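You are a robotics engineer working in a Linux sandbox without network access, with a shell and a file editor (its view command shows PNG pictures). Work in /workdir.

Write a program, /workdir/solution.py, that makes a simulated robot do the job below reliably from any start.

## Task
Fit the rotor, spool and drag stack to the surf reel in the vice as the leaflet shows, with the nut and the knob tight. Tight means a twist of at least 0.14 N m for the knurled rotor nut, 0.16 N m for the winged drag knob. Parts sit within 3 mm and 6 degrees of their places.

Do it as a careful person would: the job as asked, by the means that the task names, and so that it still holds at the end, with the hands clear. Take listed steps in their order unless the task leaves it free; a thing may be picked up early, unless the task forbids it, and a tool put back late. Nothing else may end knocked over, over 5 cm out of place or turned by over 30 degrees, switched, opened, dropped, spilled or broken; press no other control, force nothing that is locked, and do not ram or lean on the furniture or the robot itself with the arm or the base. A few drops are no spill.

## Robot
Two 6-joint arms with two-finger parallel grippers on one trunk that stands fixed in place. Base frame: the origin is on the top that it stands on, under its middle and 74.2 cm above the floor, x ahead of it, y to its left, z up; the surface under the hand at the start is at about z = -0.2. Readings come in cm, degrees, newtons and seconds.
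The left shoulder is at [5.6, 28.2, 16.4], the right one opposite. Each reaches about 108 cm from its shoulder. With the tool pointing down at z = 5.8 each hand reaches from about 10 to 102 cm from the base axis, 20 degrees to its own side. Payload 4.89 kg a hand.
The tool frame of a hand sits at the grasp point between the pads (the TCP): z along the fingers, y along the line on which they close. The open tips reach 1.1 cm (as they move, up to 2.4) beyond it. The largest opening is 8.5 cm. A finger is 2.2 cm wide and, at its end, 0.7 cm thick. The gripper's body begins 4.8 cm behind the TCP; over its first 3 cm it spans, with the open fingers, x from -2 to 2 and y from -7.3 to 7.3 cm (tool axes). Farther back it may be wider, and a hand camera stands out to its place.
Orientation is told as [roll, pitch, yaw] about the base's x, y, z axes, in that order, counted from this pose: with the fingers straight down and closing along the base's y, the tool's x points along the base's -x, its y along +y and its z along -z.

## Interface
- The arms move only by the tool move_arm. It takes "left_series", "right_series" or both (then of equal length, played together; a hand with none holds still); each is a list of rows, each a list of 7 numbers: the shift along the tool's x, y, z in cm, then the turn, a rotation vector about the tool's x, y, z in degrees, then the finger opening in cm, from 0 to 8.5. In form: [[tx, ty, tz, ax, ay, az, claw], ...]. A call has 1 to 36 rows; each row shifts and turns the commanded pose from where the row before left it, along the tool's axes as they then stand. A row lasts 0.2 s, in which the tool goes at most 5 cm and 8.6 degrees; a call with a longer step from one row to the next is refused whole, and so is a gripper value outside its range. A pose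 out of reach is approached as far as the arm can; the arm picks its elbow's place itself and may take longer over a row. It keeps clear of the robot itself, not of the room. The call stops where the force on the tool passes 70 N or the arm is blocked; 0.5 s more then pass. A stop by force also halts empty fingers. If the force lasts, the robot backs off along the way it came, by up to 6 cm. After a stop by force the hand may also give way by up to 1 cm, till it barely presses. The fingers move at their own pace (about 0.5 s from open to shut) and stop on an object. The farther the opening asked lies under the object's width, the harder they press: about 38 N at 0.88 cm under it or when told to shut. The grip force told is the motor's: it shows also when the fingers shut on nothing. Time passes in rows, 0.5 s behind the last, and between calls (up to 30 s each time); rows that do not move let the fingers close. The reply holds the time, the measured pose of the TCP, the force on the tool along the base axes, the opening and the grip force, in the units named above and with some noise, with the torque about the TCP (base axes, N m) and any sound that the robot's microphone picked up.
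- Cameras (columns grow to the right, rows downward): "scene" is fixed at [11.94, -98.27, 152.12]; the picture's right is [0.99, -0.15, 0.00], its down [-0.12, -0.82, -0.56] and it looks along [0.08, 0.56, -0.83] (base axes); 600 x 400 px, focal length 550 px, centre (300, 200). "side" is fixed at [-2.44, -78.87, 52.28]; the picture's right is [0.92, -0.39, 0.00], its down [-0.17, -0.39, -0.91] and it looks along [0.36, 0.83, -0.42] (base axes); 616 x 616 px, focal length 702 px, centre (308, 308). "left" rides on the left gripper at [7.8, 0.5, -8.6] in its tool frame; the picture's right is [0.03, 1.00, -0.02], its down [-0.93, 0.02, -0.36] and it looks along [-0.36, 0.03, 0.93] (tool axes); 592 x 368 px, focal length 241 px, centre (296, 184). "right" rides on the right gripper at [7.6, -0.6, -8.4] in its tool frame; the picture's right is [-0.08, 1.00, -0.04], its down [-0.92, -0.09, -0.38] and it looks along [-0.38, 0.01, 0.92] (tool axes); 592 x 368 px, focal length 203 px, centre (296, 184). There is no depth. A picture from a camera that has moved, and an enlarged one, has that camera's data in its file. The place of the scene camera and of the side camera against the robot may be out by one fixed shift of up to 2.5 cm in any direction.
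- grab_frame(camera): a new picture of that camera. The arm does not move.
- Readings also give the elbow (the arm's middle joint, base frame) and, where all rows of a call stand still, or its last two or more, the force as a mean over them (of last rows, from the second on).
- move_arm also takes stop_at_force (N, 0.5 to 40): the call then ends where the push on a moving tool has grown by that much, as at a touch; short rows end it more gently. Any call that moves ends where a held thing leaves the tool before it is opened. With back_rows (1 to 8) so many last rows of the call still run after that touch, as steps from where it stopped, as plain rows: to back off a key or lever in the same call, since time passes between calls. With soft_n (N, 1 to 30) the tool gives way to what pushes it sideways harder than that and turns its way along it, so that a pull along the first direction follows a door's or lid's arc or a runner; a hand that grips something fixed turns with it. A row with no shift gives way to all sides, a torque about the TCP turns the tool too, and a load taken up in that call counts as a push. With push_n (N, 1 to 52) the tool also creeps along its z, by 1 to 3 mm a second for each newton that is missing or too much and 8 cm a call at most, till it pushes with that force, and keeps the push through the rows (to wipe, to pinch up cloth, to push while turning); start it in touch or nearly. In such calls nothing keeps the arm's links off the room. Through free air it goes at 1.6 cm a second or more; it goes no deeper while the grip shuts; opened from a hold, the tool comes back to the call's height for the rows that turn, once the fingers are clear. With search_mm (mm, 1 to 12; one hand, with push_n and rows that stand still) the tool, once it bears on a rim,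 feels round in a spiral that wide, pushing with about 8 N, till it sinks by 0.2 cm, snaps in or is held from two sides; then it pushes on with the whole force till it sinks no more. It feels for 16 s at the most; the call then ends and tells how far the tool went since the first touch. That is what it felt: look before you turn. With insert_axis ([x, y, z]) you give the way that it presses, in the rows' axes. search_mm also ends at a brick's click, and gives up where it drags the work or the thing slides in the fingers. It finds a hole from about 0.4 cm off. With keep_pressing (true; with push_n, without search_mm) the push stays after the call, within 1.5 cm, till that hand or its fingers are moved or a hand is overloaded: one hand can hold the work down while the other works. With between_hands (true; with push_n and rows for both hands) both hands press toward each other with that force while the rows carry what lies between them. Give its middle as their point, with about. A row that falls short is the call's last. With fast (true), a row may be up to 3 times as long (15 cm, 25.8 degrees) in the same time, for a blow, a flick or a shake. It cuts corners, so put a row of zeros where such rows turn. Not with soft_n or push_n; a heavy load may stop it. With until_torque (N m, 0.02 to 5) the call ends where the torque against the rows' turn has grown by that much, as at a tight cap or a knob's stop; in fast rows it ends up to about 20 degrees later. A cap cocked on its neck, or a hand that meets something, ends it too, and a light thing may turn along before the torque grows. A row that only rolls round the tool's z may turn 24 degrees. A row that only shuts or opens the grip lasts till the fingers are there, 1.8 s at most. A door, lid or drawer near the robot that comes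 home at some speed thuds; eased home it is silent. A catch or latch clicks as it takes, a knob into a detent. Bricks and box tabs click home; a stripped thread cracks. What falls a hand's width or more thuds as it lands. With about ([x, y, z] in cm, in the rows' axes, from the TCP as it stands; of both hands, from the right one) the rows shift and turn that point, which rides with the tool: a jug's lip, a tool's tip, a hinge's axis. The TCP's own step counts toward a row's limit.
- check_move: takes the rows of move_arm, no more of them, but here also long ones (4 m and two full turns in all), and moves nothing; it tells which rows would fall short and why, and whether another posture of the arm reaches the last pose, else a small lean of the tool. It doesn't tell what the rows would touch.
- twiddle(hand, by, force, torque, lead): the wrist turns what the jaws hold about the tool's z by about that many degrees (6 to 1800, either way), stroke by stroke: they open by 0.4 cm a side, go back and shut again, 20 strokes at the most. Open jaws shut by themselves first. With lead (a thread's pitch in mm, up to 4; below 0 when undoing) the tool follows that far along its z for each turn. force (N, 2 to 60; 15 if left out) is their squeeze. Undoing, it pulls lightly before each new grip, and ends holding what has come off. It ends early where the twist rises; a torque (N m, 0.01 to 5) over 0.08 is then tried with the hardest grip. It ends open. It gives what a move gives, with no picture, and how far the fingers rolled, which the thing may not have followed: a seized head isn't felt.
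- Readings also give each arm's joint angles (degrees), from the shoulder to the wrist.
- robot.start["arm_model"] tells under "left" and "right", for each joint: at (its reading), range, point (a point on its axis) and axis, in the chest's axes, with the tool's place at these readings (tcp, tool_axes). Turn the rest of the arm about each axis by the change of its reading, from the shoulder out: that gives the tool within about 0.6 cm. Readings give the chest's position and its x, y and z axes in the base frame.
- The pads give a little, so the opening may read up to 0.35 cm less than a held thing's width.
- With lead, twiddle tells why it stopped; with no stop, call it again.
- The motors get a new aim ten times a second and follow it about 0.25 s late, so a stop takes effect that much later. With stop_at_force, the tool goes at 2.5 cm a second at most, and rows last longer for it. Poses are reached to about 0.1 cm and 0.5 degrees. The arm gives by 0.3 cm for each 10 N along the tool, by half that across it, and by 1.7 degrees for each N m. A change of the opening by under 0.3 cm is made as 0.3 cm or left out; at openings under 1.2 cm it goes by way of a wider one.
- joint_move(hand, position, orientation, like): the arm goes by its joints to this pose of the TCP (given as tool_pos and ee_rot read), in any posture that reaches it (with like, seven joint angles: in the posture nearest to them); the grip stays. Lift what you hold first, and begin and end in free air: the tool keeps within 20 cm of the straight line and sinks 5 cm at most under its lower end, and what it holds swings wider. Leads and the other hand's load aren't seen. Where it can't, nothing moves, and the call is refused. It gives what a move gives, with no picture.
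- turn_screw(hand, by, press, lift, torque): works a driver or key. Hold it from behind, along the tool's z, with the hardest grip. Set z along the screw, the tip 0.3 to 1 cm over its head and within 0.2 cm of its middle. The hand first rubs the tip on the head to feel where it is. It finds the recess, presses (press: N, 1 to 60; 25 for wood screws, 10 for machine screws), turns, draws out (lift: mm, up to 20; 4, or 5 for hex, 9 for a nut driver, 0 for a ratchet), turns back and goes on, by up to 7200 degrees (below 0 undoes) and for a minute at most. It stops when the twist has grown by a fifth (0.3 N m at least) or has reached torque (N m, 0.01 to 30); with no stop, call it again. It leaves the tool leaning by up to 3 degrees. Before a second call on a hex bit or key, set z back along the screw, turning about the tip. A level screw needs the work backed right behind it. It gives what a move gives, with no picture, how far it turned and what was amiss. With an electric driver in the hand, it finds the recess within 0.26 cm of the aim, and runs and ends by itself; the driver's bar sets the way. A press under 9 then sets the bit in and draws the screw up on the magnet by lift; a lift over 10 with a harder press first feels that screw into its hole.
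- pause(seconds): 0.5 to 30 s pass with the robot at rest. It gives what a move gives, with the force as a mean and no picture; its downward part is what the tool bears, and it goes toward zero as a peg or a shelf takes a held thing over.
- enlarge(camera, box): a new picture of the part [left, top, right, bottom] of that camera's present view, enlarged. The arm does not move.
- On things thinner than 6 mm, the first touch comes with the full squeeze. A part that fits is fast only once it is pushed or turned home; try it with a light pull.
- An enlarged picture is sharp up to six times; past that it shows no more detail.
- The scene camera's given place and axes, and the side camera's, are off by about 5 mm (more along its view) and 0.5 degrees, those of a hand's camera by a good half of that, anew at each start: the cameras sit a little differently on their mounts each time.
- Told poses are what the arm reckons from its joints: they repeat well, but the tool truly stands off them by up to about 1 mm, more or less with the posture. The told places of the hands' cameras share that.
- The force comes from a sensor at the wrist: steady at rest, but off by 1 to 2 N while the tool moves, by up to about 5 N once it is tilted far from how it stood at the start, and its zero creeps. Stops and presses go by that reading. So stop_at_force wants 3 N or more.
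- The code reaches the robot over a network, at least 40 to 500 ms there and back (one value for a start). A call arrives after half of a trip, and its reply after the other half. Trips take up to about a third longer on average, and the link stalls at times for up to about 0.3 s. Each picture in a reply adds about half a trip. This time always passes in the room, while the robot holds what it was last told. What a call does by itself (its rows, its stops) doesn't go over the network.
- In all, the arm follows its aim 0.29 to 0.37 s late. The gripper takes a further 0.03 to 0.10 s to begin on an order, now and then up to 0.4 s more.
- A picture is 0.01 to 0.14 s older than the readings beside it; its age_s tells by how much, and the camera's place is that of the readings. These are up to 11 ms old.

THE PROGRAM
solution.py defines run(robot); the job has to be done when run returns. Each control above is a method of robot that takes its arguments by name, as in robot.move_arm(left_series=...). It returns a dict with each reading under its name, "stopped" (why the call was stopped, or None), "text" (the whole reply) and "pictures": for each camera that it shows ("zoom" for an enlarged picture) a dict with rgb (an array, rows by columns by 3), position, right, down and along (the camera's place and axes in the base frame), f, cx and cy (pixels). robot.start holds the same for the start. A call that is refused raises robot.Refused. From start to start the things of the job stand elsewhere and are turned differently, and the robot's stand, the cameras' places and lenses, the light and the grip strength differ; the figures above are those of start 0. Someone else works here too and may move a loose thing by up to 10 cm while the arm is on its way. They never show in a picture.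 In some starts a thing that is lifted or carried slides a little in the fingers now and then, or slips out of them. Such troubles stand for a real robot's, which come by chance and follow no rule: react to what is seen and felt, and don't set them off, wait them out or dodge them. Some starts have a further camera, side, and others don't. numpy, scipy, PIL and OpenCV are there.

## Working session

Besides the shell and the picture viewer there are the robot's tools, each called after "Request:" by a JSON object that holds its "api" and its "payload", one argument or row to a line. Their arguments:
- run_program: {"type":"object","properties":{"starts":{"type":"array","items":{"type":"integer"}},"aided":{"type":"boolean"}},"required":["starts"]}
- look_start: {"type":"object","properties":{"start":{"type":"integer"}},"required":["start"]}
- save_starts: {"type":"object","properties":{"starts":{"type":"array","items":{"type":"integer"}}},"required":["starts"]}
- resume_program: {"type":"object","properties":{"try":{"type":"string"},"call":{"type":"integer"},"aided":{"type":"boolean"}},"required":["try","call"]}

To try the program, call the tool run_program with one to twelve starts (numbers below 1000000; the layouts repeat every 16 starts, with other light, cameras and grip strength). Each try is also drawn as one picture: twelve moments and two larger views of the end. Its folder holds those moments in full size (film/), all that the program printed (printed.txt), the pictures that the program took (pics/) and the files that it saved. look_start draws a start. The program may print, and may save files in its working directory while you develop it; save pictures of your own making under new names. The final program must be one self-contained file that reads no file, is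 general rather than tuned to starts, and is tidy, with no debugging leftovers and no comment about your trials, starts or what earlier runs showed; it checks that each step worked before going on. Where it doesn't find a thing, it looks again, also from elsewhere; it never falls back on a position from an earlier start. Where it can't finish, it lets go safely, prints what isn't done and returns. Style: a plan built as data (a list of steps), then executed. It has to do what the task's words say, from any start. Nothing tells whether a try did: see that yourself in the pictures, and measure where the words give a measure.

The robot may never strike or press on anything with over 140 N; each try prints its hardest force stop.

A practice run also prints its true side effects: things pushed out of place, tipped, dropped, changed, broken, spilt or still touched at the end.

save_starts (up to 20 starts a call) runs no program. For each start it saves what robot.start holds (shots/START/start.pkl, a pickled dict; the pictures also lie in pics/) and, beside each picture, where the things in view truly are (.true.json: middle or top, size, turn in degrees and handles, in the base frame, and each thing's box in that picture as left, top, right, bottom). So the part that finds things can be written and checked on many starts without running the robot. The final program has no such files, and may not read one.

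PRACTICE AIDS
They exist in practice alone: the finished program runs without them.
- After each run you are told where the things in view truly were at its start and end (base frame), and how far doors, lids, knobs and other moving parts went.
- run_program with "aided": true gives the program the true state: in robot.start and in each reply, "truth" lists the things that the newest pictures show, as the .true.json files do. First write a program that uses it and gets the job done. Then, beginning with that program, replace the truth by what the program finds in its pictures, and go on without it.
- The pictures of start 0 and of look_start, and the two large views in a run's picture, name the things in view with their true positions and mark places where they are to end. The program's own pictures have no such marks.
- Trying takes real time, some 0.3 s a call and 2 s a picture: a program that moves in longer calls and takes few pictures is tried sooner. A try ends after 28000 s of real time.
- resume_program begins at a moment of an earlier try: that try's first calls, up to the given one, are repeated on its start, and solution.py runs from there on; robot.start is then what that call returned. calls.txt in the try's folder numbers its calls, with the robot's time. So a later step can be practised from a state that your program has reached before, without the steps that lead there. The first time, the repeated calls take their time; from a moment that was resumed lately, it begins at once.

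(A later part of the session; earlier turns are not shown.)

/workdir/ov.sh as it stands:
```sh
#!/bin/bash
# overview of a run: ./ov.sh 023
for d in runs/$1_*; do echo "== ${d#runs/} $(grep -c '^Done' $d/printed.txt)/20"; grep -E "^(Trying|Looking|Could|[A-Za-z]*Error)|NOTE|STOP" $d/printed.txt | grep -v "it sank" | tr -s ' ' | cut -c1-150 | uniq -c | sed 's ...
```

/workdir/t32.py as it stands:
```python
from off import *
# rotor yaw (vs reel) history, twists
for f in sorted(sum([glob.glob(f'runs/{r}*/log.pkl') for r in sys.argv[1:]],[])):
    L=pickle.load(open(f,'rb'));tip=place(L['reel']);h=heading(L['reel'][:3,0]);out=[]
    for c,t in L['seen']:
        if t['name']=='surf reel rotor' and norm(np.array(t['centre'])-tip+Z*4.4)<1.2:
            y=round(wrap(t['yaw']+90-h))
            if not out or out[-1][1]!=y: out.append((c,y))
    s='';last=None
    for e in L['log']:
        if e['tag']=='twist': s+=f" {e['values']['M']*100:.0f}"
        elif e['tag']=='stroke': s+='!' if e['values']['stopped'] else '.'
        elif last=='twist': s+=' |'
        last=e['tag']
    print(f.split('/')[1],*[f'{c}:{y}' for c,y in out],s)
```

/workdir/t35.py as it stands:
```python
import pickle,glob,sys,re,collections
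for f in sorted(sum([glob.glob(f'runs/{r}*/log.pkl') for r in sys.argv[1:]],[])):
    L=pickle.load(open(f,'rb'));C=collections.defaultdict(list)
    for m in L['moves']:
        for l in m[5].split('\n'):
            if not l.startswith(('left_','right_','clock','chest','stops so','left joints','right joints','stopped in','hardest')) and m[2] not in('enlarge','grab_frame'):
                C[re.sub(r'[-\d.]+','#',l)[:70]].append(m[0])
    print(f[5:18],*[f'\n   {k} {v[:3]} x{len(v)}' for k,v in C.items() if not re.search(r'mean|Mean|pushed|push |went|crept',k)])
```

Request:
{"api": "run_program", "payload": {
  "starts": [176,6208,6272,6010,6001,6002,6003,6004,6006,6007],
  "aided": true
}}

```text
start 176: the program ran to its end; ended at 1322 s after 702 calls; force stops 0; side effects: none; picture: runs/063_start176/film.png
truly, at the start (base frame, cm): pinion bearing middle [17.7, 38.8, 1.1], turned -33.0 degrees; roller clutch middle [27.2, 46.0, 0.7], turned -152.0 degrees; clutch hood middle [31.7, 13.0, 0.8], turned -1.0 degrees; surf reel rotor middle [33.2, 32.5, 3.6], turned 160.0 degrees; click wheel middle [37.8, 60.2, 0.3], turned 13.0 degrees; surf reel spool middle [19.3, 29.5, 2.9], turned -43.0 degrees; carbon drag disc middle [23.8, 63.4, 1.6], turned -92.0 degrees; steel drag disc middle [22.2, 69.8, 1.6], turned 109.0 degrees; carbon drag disc middle [29.1, 71.4, 1.6], turned -87.0 degrees; bronze drag disc middle [20.8, 76.5, 1.6], turned 98.0 degrees; carbon drag disc middle [30.6, 65.0, 1.6], turned 118.0 degrees; pressure plate middle [27.6, 78.0, 1.8], turned -63.0 degrees; knurled rotor nut middle [20.6, 45.0, 0.6], turned 18.0 degrees; winged drag knob middle [31.0, 88.6, 1.1], turned -111.0 degrees; leaflet middle [58.0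, -14.0, 13.2], turned -83.0 degrees; white parts board middle [22.6, 70.0, 0.9], turned -77.0 degrees
truly, at the end (base frame, cm): pinion bearing middle [22.8, 49.2, 8.9], turned 14.0 degrees; roller clutch middle [22.8, 49.3, 10.1], turned -145.0 degrees; clutch hood middle [22.8, 49.3, 9.8], turned 167.0 degrees; surf reel rotor middle [23.6, 49.4, 12.1], turned -81.0 degrees; click wheel middle [22.8, 49.3, 13.1], turned 36.0 degrees; surf reel spool middle [22.8, 49.3, 13.5], turned -12.0 degrees; carbon drag disc middle [22.8, 49.3, 14.0], turned -21.0 degrees; steel drag disc middle [22.8, 49.3, 14.1], turned 127.0 degrees; carbon drag disc middle [22.8, 49.3, 14.3], turned -35.0 degrees; bronze drag disc middle [22.8, 49.2, 14.4], turned -176.0 degrees; carbon drag disc middle [22.8, 49.2, 14.6], turned -177.0 degrees; pressure plate middle [22.9, 49.3, 15.0], turned -48.0 degrees; knurled rotor nut middle [22.8, 49.3, 12.0], turned -3.0 degrees; winged drag knob middle [22.8, 49.3, 16.5], turned -90.0 degrees

start 6208: the program ran to its end; ended at 1678 s after 877 calls; force stops 0; side effects: none; picture: runs/063_start6208/film.png
truly, at the start (base frame, cm): pinion bearing middle [17.7, 38.8, 1.2], turned -33.0 degrees; roller clutch middle [27.3, 46.0, 0.8], turned -152.0 degrees; clutch hood middle [31.7, 13.0, 0.9], turned -1.0 degrees; surf reel rotor middle [33.2, 32.5, 3.7], turned 160.0 degrees; click wheel middle [37.8, 60.2, 0.4], turned 13.0 degrees; surf reel spool middle [19.3, 29.5, 3.0], turned -43.0 degrees; carbon drag disc middle [23.8, 63.4, 1.7], turned -92.0 degrees; steel drag disc middle [22.3, 69.8, 1.7], turned 109.0 degrees; carbon drag disc middle [29.1, 71.4, 1.7], turned -87.0 degrees; bronze drag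 disc middle [20.8, 76.4, 1.7], turned 98.0 degrees; carbon drag disc middle [30.6, 65.0, 1.7], turned 118.0 degrees; pressure plate middle [27.6, 78.0, 1.9], turned -63.0 degrees; knurled rotor nut middle [20.6, 45.0, 0.7], turned 18.0 degrees; winged drag knob middle [31.0, 88.6, 1.1], turned -111.0 degrees; leaflet middle [58.0, -14.0, 13.3], turned -83.0 degrees; worn brown gear middle [29.8, 4.6, 0.7], turned -96.0 degrees
truly, at the end (base frame, cm): roller clutch middle [22.8, 49.3, 10.2], turned -139.0 degrees; clutch hood middle [22.8, 49.2, 9.9], turned 149.0 degrees; surf reel rotor middle [23.6, 49.3, 12.2], turned -83.0 degrees; click wheel middle [22.8, 49.2, 13.2], turned 17.0 degrees; surf reel spool middle [22.8, 49.2, 13.6], turned -21.0 degrees; steel drag disc middle [22.8, 49.2, 14.2], turned -171.0 degrees; carbon drag disc middle [22.9, 49.3, 14.7], turned 50.0 degrees; bronze drag disc middle [22.8, 49.2, 14.5], turned 86.0 degrees; pressure plate middle [22.9, 49.3, 15.0], turned 1.0 degrees; knurled rotor nut middle [22.8, 49.2, 12.1], turned 59.0 degrees; winged drag knob middle [22.8, 49.2, 16.6], turned -90.0 degrees

start 6272: the program ran to its end; ended at 1369 s after 726 calls; force stops 0; side effects: none; picture: runs/063_start6272/film.png
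truly, at the start (base frame, cm): pinion bearing middle [17.7, 38.8, 1.1], turned -33.0 degrees; roller clutch middle [27.3, 46.0, 0.7], turned -152.0 degrees; clutch hood middle [31.7, 13.0, 0.8], turned -1.0 degrees; surf reel rotor middle [33.2, 32.5, 3.6], turned 160.0 degrees; click wheel middle [37.8, 60.2, 0.3], turned 13.0 degrees; surf reel spool middle [19.3, 29.5, 2.9], turned -43.0 degrees; carbon drag disc middle [23.8, 63.4, 1.6], turned -92.0 degrees; steel drag disc middle [22.3, 69.8, 1.6], turned 109.0 degrees; carbon drag disc middle [29.1, 71.4, 1.6], turned -87.0 degrees; bronze drag disc middle [20.8, 76.4, 1.6], turned 98.0 degrees; carbon drag disc middle [30.6, 65.0, 1.6], turned 118.0 degrees; pressure plate middle [27.6, 78.0, 1.8], turned -63.0 degrees; knurled rotor nut middle [20.6, 45.0, 0.6], turned 18.0 degrees; winged drag knob middle [31.0, 88.6, 1.1], turned -111.0 degrees; white parts board middle [22.6, 70.0, 0.9], turned -77.0 degrees; leaflet middle [58.0, -14.0, 13.2], turned -83.0 degrees
truly, at the end (base frame, cm): pinion bearing middle [22.8, 49.3, 8.9], turned 24.0 degrees; roller clutch middle [22.8, 49.3, 10.1], turned -103.0 degrees; clutch hood middle [22.8, 49.3, 9.8], turned 9.0 degrees; surf reel rotor middle [23.6, 49.3, 12.1], turned -84.0 degrees; click wheel middle [22.9, 49.3, 13.1], turned -61.0 degrees; surf reel spool middle [22.8, 49.2, 13.5], turned 29.0 degrees; carbon drag disc middle [22.9, 49.2, 14.3], turned -54.0 degrees; steel drag disc middle [22.9, 49.2, 14.1], turned 129.0 degrees; carbon drag disc middle [22.9, 49.3, 14.6], turned -36.0 degrees; bronze drag disc middle [22.9, 49.3, 14.4], turned 46.0 degrees; carbon drag disc middle [22.9, 49.2, 14.0], turned -176.0 degrees; pressure plate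 middle [22.9, 49.2, 15.0], turned -48.0 degrees; knurled rotor nut middle [22.8, 49.2, 12.0], turned 63.0 degrees; winged drag knob middle [22.8, 49.2, 16.5], turned -96.0 degrees

start 6010: the program ran to its end; ended at 43 s after 16 calls; force stops 0; side effects: none; picture: runs/063_start6010/film.png
truly, at the start (base frame, cm): pinion bearing middle [18.2, 57.1, 1.0], turned 178.0 degrees; roller clutch middle [17.0, 70.4, 0.6], turned 17.0 degrees; clutch hood middle [1.7, 55.2, 0.8], turned -29.0 degrees; surf reel rotor middle [4.6, 82.8, 2.7], turned -131.0 degrees; click wheel middle [30.6, 82.7, 0.2], turned -83.0 degrees; surf reel spool middle [36.9, 49.4, 2.8], turned 96.0 degrees; carbon drag disc middle [21.6, 105.5, 1.5], turned 107.0 degrees; steel drag disc middle [23.6, 92.3, 1.5], turned 80.0 degrees; carbon drag disc middle [30.5, 93.3, 1.5], turned 93.0 degrees; bronze drag disc middle [22.6, 98.9, 1.5], turned -76.0 degrees; carbon drag disc middle [29.6, 99.9, 1.5], turned 121.0 degrees; pressure plate middle [28.5, 106.6, 1.7], turned 89.0 degrees; knurled rotor nut middle [10.0, 71.1, 0.5], turned 109.0 degrees; winged drag knob middle [6.7, 93.8, 1.0], turned -92.0 degrees; leaflet middle [54.2, 9.9, 13.1], turned -86.0 degrees; twin knob handle middle [35.1, -5.5, 2.9], turned -86.0 degrees
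truly, at the end (base frame, cm): pinion bearing middle [18.2, 57.1, 1.0], turned 178.0 degrees; roller clutch middle [17.0, 70.4, 0.6], turned 17.0 degrees; clutch hood middle [1.7, 55.2, 0.8], turned -29.0 degrees; surf reel rotor middle [4.6, 82.8, 2.7], turned -131.0 degrees; click wheel middle [30.6, 82.7, 0.2], turned -83.0 degrees; surf reel spool middle [36.9, 49.4, 2.8], turned 96.0 degrees; carbon drag disc middle [21.6, 105.5, 1.5], turned 107.0 degrees; steel drag disc middle [23.6, 92.3, 1.5], turned 80.0 degrees; carbon drag disc middle [30.5, 93.3, 1.5], turned 93.0 degrees; bronze drag disc middle [22.6, 98.9, 1.5], turned -76.0 degrees; carbon drag disc middle [29.6, 99.9, 1.5], turned 121.0 degrees; pressure plate middle [28.5, 106.6, 1.7], turned 89.0 degrees; knurled rotor nut middle [10.0, 71.1, 0.5], turned 109.0 degrees; winged drag knob middle [6.7, 93.8, 1.0], turned -92.0 degrees; twin knob handle middle [35.1, -5.5, 2.9], turned -86.0 degrees; leaflet middle [54.2, 9.9, 13.1], turned -86.0 degrees

start 6001: the program ran to its end; ended at 541 s after 245 calls; force stops 0; side effects: dg click on the floor; picture: runs/063_start6001/film.png
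truly, at the start (base frame, cm): pinion bearing middle [28.6, -11.8, 0.6], turned 169.0 degrees; roller clutch middle [23.0, -36.3, 0.1], turned 136.0 degrees; clutch hood middle [35.4, -7.0, 0.8], turned -9.0 degrees; surf reel rotor middle [23.7, 3.4, 2.3], turned -34.0 degrees; click wheel middle [13.4, -7.9, -0.2], turned 175.0 degrees; surf reel spool middle [46.2, -25.3, 2.3], turned -121.0 degrees; carbon drag disc middle [36.6, 16.6, 1.0], turned 124.0 degrees; steel drag disc middle [41.3, 25.1, 1.0], turned 79.0 degrees; carbon drag disc middle [43.3, 18.6, 1.0], turned -77.0 degrees; bronze drag disc middle [34.7, 23.1, 1.0], turned 114.0 degrees; carbon drag disc middle [32.7, 29.5, 1.0], turned -50.0 degrees; pressure plate middle [39.4, 31.5, 1.3], turned 94.0 degrees; knurled rotor nut middle [49.5, -6.9, 0.1], turned -120.0 degrees; winged drag knob middle [6.5, 21.1, 0.5], turned 138.0 degrees; leaflet middle [62.0, -0.8, 12.6], turned -84.0 degrees; white parts board middle [36.1, -19.2, 0.2], turned -75.0 degrees
truly, at the end (base frame, cm):

start 6002: the program ran to its end; ended at 835 s after 301 calls; force stops 0; side effects: none; picture: runs/063_start6002/film.png
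truly, at the start (base frame, cm): pinion bearing middle [25.8, -5.8, 0.6], turned 103.0 degrees; roller clutch middle [24.9, 9.6, 0.2], turned 35.0 degrees; clutch hood middle [29.1, -25.6, 1.1], turned 103.0 degrees; surf reel rotor middle [40.7, -8.0, 3.1], turned -22.0 degrees; click wheel middle [21.7, 4.0, -0.2], turned 96.0 degrees; surf reel spool middle [7.9, -24.7, 1.6], turned -102.0 degrees; carbon drag disc middle [32.7, 16.5, 1.1], turned 96.0 degrees; steel drag disc middle [39.4, 23.4, 1.1], turned 93.0 degrees; carbon drag disc middle [32.4, 23.2, 1.1], turned -100.0 degrees; bronze drag disc middle [32.1, 29.9, 1.1], turned -94.0 degrees; carbon drag disc middle [39.7, 16.7, 1.1], turned 88.0 degrees; pressure plate middle [39.2, 30.1, 1.3], turned 109.0 degrees; knurled rotor nut middle [13.1, -7.1, 0.1], turned 125.0 degrees; winged drag knob middle [31.7, 44.0, 0.6], turned 141.0 degrees; leaflet middle [57.2, 9.9, 12.7], turned -90.0 degrees; white parts board middle [32.5, -16.5, 0.2], turned -96.0 degrees
truly, at the end (base frame, cm): pinion bearing middle [26.5, 4.3, 8.5], turned 92.0 degrees; roller clutch middle [26.5, 4.3, 9.6], turned 39.0 degrees; clutch hood middle [26.5, 4.3, 9.3], turned 95.0 degrees; surf reel rotor middle [27.3, 4.4, 11.6], turned -87.0 degrees; click wheel middle [21.7, 4.0, -0.2], turned 96.0 degrees; surf reel spool middle [7.9, -24.7, 1.6], turned -102.0 degrees; carbon drag disc middle [32.7, 16.5, 1.1], turned 96.0 degrees; steel drag disc middle [39.4, 23.4, 1.1], turned 93.0 degrees; carbon drag disc middle [32.4, 23.2, 1.1], turned -100.0 degrees; bronze drag disc middle [32.1, 29.9, 1.1], turned -94.0 degrees; carbon drag disc middle [39.7, 16.7, 1.1], turned 88.0 degrees; pressure plate middle [39.2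, 30.1, 1.3], turned 109.0 degrees; knurled rotor nut middle [13.1, -7.1, 0.1], turned 125.0 degrees; winged drag knob middle [31.7, 44.0, 0.6], turned 141.0 degrees

start 6003: the program ran to its end; ended at 667 s after 286 calls; force stops 0; side effects: none; picture: runs/063_start6003/film.png
truly, at the start (base frame, cm): pinion bearing middle [25.9, -11.1, 1.4], turned -91.0 degrees; roller clutch middle [40.3, -39.0, 0.6], turned -4.0 degrees; clutch hood middle [30.5, -35.4, 0.7], turned -11.0 degrees; surf reel rotor middle [15.0, -20.9, 2.7], turned 0.0 degrees; click wheel middle [47.9, 35.0, 0.2], turned 94.0 degrees; surf reel spool middle [18.8, -1.8, 2.0], turned 171.0 degrees; carbon drag disc middle [32.1, 14.3, 1.5], turned -72.0 degrees; steel drag disc middle [31.6, 20.8, 1.5], turned 86.0 degrees; carbon drag disc middle [38.5, 21.5, 1.5], turned -97.0 degrees; bronze drag disc middle [31.0, 27.6, 1.5], turned 82.0 degrees; carbon drag disc middle [39.2, 14.8, 1.5], turned 99.0 degrees; pressure plate middle [38.0, 28.2, 1.7], turned 86.0 degrees; knurled rotor nut middle [15.9, 5.3, 0.5], turned -37.0 degrees; winged drag knob middle [57.3, 24.6, 0.9], turned -77.0 degrees; leaflet middle [60.6, -8.5, 13.0], turned -80.0 degrees; white parts board middle [33.1, -19.0, 0.6], turned -91.0 degrees
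truly, at the end (base frame, cm): pinion bearing middle [31.9, -1.2, 8.9], turned -85.0 degrees; roller clutch middle [31.9, -1.2, 10.0], turned -8.0 degrees; clutch hood middle [31.9, -1.2, 9.7], turned -10.0 degrees; surf reel rotor middle [32.6, -1.2, 12.0], turned -89.0 degrees; click wheel middle [47.9, 35.0, 0.2], turned 94.0 degrees; surf reel spool middle [18.8, -1.8, 2.0], turned 171.0 degrees; carbon drag disc middle [32.1, 14.3, 1.5], turned -72.0 degrees; steel drag disc middle [31.6, 20.8, 1.5], turned 86.0 degrees; carbon drag disc middle [38.5, 21.5, 1.5], turned -97.0 degrees; bronze drag disc middle [31.0, 27.6, 1.5], turned 82.0 degrees; carbon drag disc middle [39.2, 14.8, 1.5], turned 99.0 degrees; pressure plate middle [38.0, 28.2, 1.7], turned 86.0 degrees; knurled rotor nut middle [15.9, 5.3, 0.5], turned -37.0 degrees; winged drag knob middle [57.3, 24.6, 0.9], turned -77.0 degrees

start 6004: the program ran to its end; ended at 838 s after 343 calls; force stops 0; side effects: none; picture: runs/063_start6004/film.png
truly, at the start (base frame, cm): pinion bearing middle [25.7, -15.7, 0.4], turned 153.0 degrees; roller clutch middle [15.1, -2.7, 0.0], turned -168.0 degrees; clutch hood middle [47.2, -26.9, 0.2], turned 70.0 degrees; surf reel rotor middle [43.7, -15.7, 2.5], turned -74.0 degrees; click wheel middle [45.3, 0.2, -0.4], turned 178.0 degrees; surf reel spool middle [30.3, -33.8, 2.2], turned 97.0 degrees; carbon drag disc middle [24.0, 14.6, 0.9], turned 74.0 degrees; steel drag disc middle [24.4, 27.9, 0.9], turned 81.0 degrees; carbon drag disc middle [31.2, 21.1, 0.9], turned -91.0 degrees; bronze drag disc middle [24.2, 21.3, 0.9], turned -93.0 degrees; carbon drag disc middle [31.0, 14.3, 0.9], turned 85.0 degrees;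 pressure plate middle [31.4, 27.9, 1.1], turned -82.0 degrees; knurled rotor nut middle [44.8, 5.8, -0.1], turned -128.0 degrees; winged drag knob middle [21.9, 0.7, 0.4], turned 31.0 degrees; leaflet middle [59.6, 2.8, 12.5], turned -92.0 degrees
truly, at the end (base frame, cm): pinion bearing middle [29.7, -5.2, 8.3], turned -100.0 degrees; roller clutch middle [29.7, -5.3, 9.5], turned -170.0 degrees; clutch hood middle [29.7, -5.3, 9.2], turned 84.0 degrees; surf reel rotor middle [30.5, -5.2, 11.5], turned -92.0 degrees; click wheel middle [45.3, 0.2, -0.4], turned 178.0 degrees; surf reel spool middle [30.3, -33.8, 2.2], turned 97.0 degrees; carbon drag disc middle [23.9, 14.6, 0.9], turned 74.0 degrees; steel drag disc middle [24.4, 28.0, 0.9], turned 80.0 degrees; carbon drag disc middle [31.2, 21.2, 0.9], turned -91.0 degrees; bronze drag disc middle [24.2, 21.4, 0.9], turned -93.0 degrees; carbon drag disc middle [31.0, 14.4, 0.9], turned 85.0 degrees; pressure plate middle [31.4, 28.0, 1.1], turned -83.0 degrees; knurled rotor nut middle [44.8, 5.8, -0.1], turned -128.0 degrees; winged drag knob middle [21.9, 0.7, 0.4], turned 31.0 degrees

start 6006: the program ran to its end; ended at 742 s after 289 calls; force stops 0; side effects: none; picture: runs/063_start6006/film.png
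truly, at the start (base frame, cm): pinion bearing middle [26.6, -20.2, 0.8], turned -73.0 degrees; roller clutch middle [15.0, -27.5, 0.0], turned 71.0 degrees; clutch hood middle [24.3, -2.1, 0.1], turned -133.0 degrees; surf reel rotor middle [39.8, -13.4, 2.9], turned 110.0 degrees; click wheel middle [35.4, 8.0, -0.4], turned 60.0 degrees; surf reel spool middle [48.1, -23.3, 1.8], turned 41.0 degrees; carbon drag disc middle [24.3, 13.2, 0.9], turned -103.0 degrees; steel drag disc middle [30.6, 20.6, 0.9], turned -66.0 degrees; carbon drag disc middle [23.6, 20.0, 0.9], turned -83.0 degrees; bronze drag disc middle [31.2, 14.0, 0.9], turned -87.0 degrees; carbon drag disc middle [23.0, 26.6, 0.9], turned -73.0 degrees; pressure plate middle [30.0, 27.3, 1.1], turned 112.0 degrees; knurled rotor nut middle [25.1, 33.0, -0.1], turned 167.0 degrees; winged drag knob middle [8.9, 20.3, 0.3], turned -143.0 degrees; leaflet middle [57.3, 7.2, 12.4], turned -83.0 degrees
truly, at the end (base frame, cm): pinion bearing middle [29.0, -2.4, 8.2], turned -76.0 degrees; roller clutch middle [29.0, -2.4, 9.4], turned 83.0 degrees; clutch hood middle [29.0, -2.4, 9.1], turned -148.0 degrees; surf reel rotor middle [29.7, -2.2, 11.4], turned -80.0 degrees; click wheel middle [35.4, 8.0, -0.4], turned 60.0 degrees; surf reel spool middle [48.1, -23.3, 1.8], turned 41.0 degrees; carbon drag disc middle [24.3, 13.2, 0.9], turned -103.0 degrees; steel drag disc middle [30.6, 20.6, 0.9], turned -66.0 degrees; carbon drag disc middle [23.6, 20.0, 0.9], turned -83.0 degrees; bronze drag disc middle [31.2, 14.0, 0.9], turned -87.0 degrees; carbon drag disc middle [23.0, 26.6, 0.9], turned -73.0 degrees; pressure plate middle [30.0, 27.3, 1.1], turned 112.0 degrees; knurled rotor nut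 middle [25.1, 33.0, -0.1], turned 167.0 degrees; winged drag knob middle [8.9, 20.3, 0.3], turned -143.0 degrees

start 6007: the program ran to its end; ended at 641 s after 264 calls; force stops 0; side effects: none; picture: runs/063_start6007/film.png
truly, at the start (base frame, cm): pinion bearing middle [17.1, -9.9, 1.2], turned -104.0 degrees; roller clutch middle [22.8, -27.7, 1.2], turned 163.0 degrees; clutch hood middle [21.9, -23.3, 1.4], turned 68.0 degrees; surf reel rotor middle [34.6, -18.5, 3.1], turned 36.0 degrees; click wheel middle [10.8, 1.8, 0.0], turned 41.0 degrees; surf reel spool middle [22.8, -16.2, 2.6], turned 134.0 degrees; carbon drag disc middle [38.1, 12.9, 1.3], turned 103.0 degrees; steel drag disc middle [29.1, 25.0, 1.3], turned 89.0 degrees; carbon drag disc middle [31.3, 11.7, 1.3], turned 88.0 degrees; bronze drag disc middle [37.0, 19.5, 1.3], turned -54.0 degrees; carbon drag disc middle [30.2, 18.4, 1.3], turned 120.0 degrees; pressure plate middle [36.0, 26.0, 1.5], turned -90.0 degrees; knurled rotor nut middle [23.4, 9.2, 1.1], turned 84.0 degrees; winged drag knob middle [3.1, 10.4, 0.8], turned 166.0 degrees; leaflet middle [55.1, -2.3, 12.9], turned -82.0 degrees; white parts board middle [30.5, 18.4, 0.6], turned -81.0 degrees
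truly, at the end (base frame, cm): pinion bearing middle [25.1, -4.5, 8.7], turned -104.0 degrees; roller clutch middle [25.1, -4.5, 9.9], turned 168.0 degrees; clutch hood middle [25.1, -4.5, 9.6], turned 77.0 degrees; surf reel rotor middle [25.9, -4.4, 11.9], turned -86.0 degrees; click wheel middle [10.8, 1.8, 0.0], turned 41.0 degrees; surf reel spool middle [22.8, -16.2, 2.6], turned 134.0 degrees; carbon drag disc middle [38.1, 12.9, 1.3], turned 103.0 degrees; steel drag disc middle [29.1, 25.0, 1.3], turned 89.0 degrees; carbon drag disc middle [31.3, 11.7, 1.3], turned 88.0 degrees; bronze drag disc middle [37.0, 19.5, 1.3], turned -54.0 degrees; carbon drag disc middle [30.2, 18.4, 1.3], turned 120.0 degrees; pressure plate middle [36.0, 26.0, 1.5], turned -90.0 degrees; knurled rotor nut middle [23.4, 9.2, 1.1], turned 84.0 degrees; winged drag knob middle [3.1, 10.4, 0.8], turned 166.0 degrees
```

```bash
cd /workdir && ./ov.sh 063 2>&1 | cut -c1-220 | head -120
```

```text
== 063_start176 21/20
Trying again: the fingers met something beside the pinion bearing.
== 063_start6001 7/20
      2 Looking again: experiment.
 NOTE 202 heard: thud
 NOTE 203 heard: thud
Looking again: experiment.
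Could not go on: experiment over.
== 063_start6002 7/20
Trying again: the right arm has no clear way.
Looking again: experiment.
 NOTE 205 right hand out of reach, approached as far as the arm can: row 11 (row 11: the arm would meet the robot's body; short by 0.1 cm and 0.0 degr
Looking again: experiment.
Could not go on: experiment over.
== 063_start6003 7/20
Looking again: experiment.
 NOTE 169 heard: thud
 STOP 169 stopped in row 9 (right hand): the held thing left the tool; the comma [ 36.44 -23.35 15.35]
Looking again: a part slipped out of the fingers.
Looking again: experiment.
 STOP 244 stopped in row 4 (right hand): the held thing left the tool; the comma [ 27.22 -15.56 23.14]
Looking again: a part slipped out of the fingers.
Could not go on: experiment over.
== 063_start6004 7/20
 NOTE 67 heard: thud
 STOP 67 stopped in row 4 (right hand): the held thing left the tool; the comma [ 25.77 -15.5 21.83]
Looking again: a part slipped out of the fingers.
      2 Looking again: experiment.
 NOTE 296 heard: thud
 STOP 296 stopped in row 20 (right hand): the held thing left the tool; the comm [ 31.89 -23.69 12.37]
Looking again: a part slipped out of the fingers.
Could not go on: experiment over.
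== 063_start6006 7/20
      3 Looking again: experiment.
Could not go on: experiment over.
== 063_start6007 7/20
      3 Looking again: experiment.
Could not go on: experiment over.
== 063_start6010 1/20
Could not measure the reel: the right arm has no clear way.
== 063_start6208 21/20
Trying again: the fingers met something beside the pinion bearing.
Looking again: the clutch hood has been moved.
      2 Trying again: the carbon drag disc does not go over the shaft.
== 063_start6272 21/20
Trying again: the fingers met something beside the pinion bearing.
```

```bash
cd /workdir; ls; cat ov.sh; cat build.sh
```

```text
base.py
build.sh
cal0.py
carve.npy
dbg.py
e1.py
e2.py
e3.py
e4.py
ed.py
insp.pkl
kin0.py
lg.py
lib.py
lib_old.py
m.png
meas1.py
meas2.py
meas3.py
meas4.py
mkfinal.py
mkres.py
mont.py
mv.py
off.py
old
ortho.py
ov.sh
pics
pr.py
prof.py
reels.pkl
rotor179.pkl
runs
shots
sm.py
solution.py
src
st.py
start0
sv.py
t1.py
t10.py
t11.py
t12.py
t13.py
t14.py
t15.py
t16.py
t17.py
t18.py
t19.py
t2.py
t20.py
t21.py
t22.py
t23.py
t24.py
t25.py
t26.py
t27.py
t28.py
t29.py
t3.py
t30.py
t31.py
t32.py
t33.py
t34.py
t35.py
t36.py
t37.py
t38.py
t39.py
t4.py
t40.py
t41.py
t42.py
t43.py
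t44.py
t45.py
t46.py
t47.py
t48.py
t49.py
t5.py
t50.py
t51.py
t52.py
t53.py
t54.py
t55.py
t56.py
t57.py
t58.py
t59.py
t6.py
t60.py
t61.py
t62.py
t63.py
t64.py
t65.py
t7.py
t8.py
t9.py
tab.py
tab2.py
tru.py
tune.py
tune2.py
v1.py
v2.py
x10.py
x11.py
x12.py
x13.py
x14.py
x15.py
x16.py
x17.py
x18.py
x5.py
x6.py
x7.py
x8.py
x9.py
x_am4.py
x_common.py
x_resume.py
x_trace.py
#!/bin/bash
# overview of a run: ./ov.sh 023
for d in runs/$1_*; do echo "== ${d#runs/} $(grep -c '^Done' $d/printed.txt)/20"; grep -E "^(Trying|Looking|Could|[A-Za-z]*Error)|NOTE|STOP" $d/printed.txt | grep -v "it sank" | tr -s ' ' | cut -c1-150 | uniq -c | sed 's/^ *1 //'; done
#!/bin/bash
cd /workdir; cat src/*.py > lib.py; cat lib.py "$@" > solution.py
```

```bash
cd /workdir; ls runs/063_start6010; cat runs/063_start6010/printed.txt | cut -c1-200; cat runs/063_start6010/calls.txt | cut -c1-200; python t32.py 063 2>&1 | tail -20; python t35.py 063 2>&1 | tail -30
```

```text
calls.txt
film
film.png
log.pkl
pics
printed.txt
solution.py
Done: survey the bench.
Could not measure the reel: the right arm has no clear way.
Not done: measure the reel; take stock of the parts; fit the pinion bearing; fit the roller clutch; fit the clutch hood; fit the surf reel rotor; go on; fit the knurled rotor nut; tighten the knurled 
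real 42 s, cpu 13 s
                                                                                                                                                                                                        
1 5.2 s move_arm
2 10.6 s move_arm
3 10.9 s grab_frame
4 11.4 s enlarge
5 13.8 s move_arm
6 14.1 s grab_frame
7 14.6 s enlarge
8 20.0 s move_arm
9 25.1 s move_arm
10 25.4 s grab_frame
11 25.9 s enlarge
12 28.3 s move_arm
13 28.6 s grab_frame
14 29.1 s enlarge
15 41.5 s move_arm
16 43.1 s move_arm
063_start176 180:-1 305:155 333:2 ............! 20 20 23 |! 12 16 26 |............! 16 18 21 26 |
063_start6001 
063_start6002 288:0 
063_start6003 272:0 
063_start6004 330:1 
063_start6006 281:0 
063_start6007 251:-1 
063_start6010 
063_start6208 182:0 187:1 310:-64 337:-4 347:1 ............! 18 16 22 |! 12 14 14 17 16 17 18 14 12 20 21 24 |............! 19 24 26 |
063_start6272 187:0 220:2 317:-66 329:-68 342:-4 352:0 ............! 20 24 |! 21 20 20 24 |............! 10 14 20 22 26 28 |
063_start176/ 
   head pan, tilt: [#, #] [1, 2, 5] x592
063_start6001 
   heard: thud [202, 203] x2
063_start6002 
   right hand out of reach, approached as far as the arm can: row # (row  [205] x1
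063_start6003 
   heard: thud [169] x1
063_start6004 
   heard: thud [67, 296] x2
063_start6006
063_start6007
063_start6010 
   head pan, tilt: [#, #] [1, 2, 5] x8
063_start6208 
   head pan, tilt: [#, #] [1, 2, 5] x744
063_start6272 
   head pan, tilt: [#, #] [1, 2, 5] x614
```

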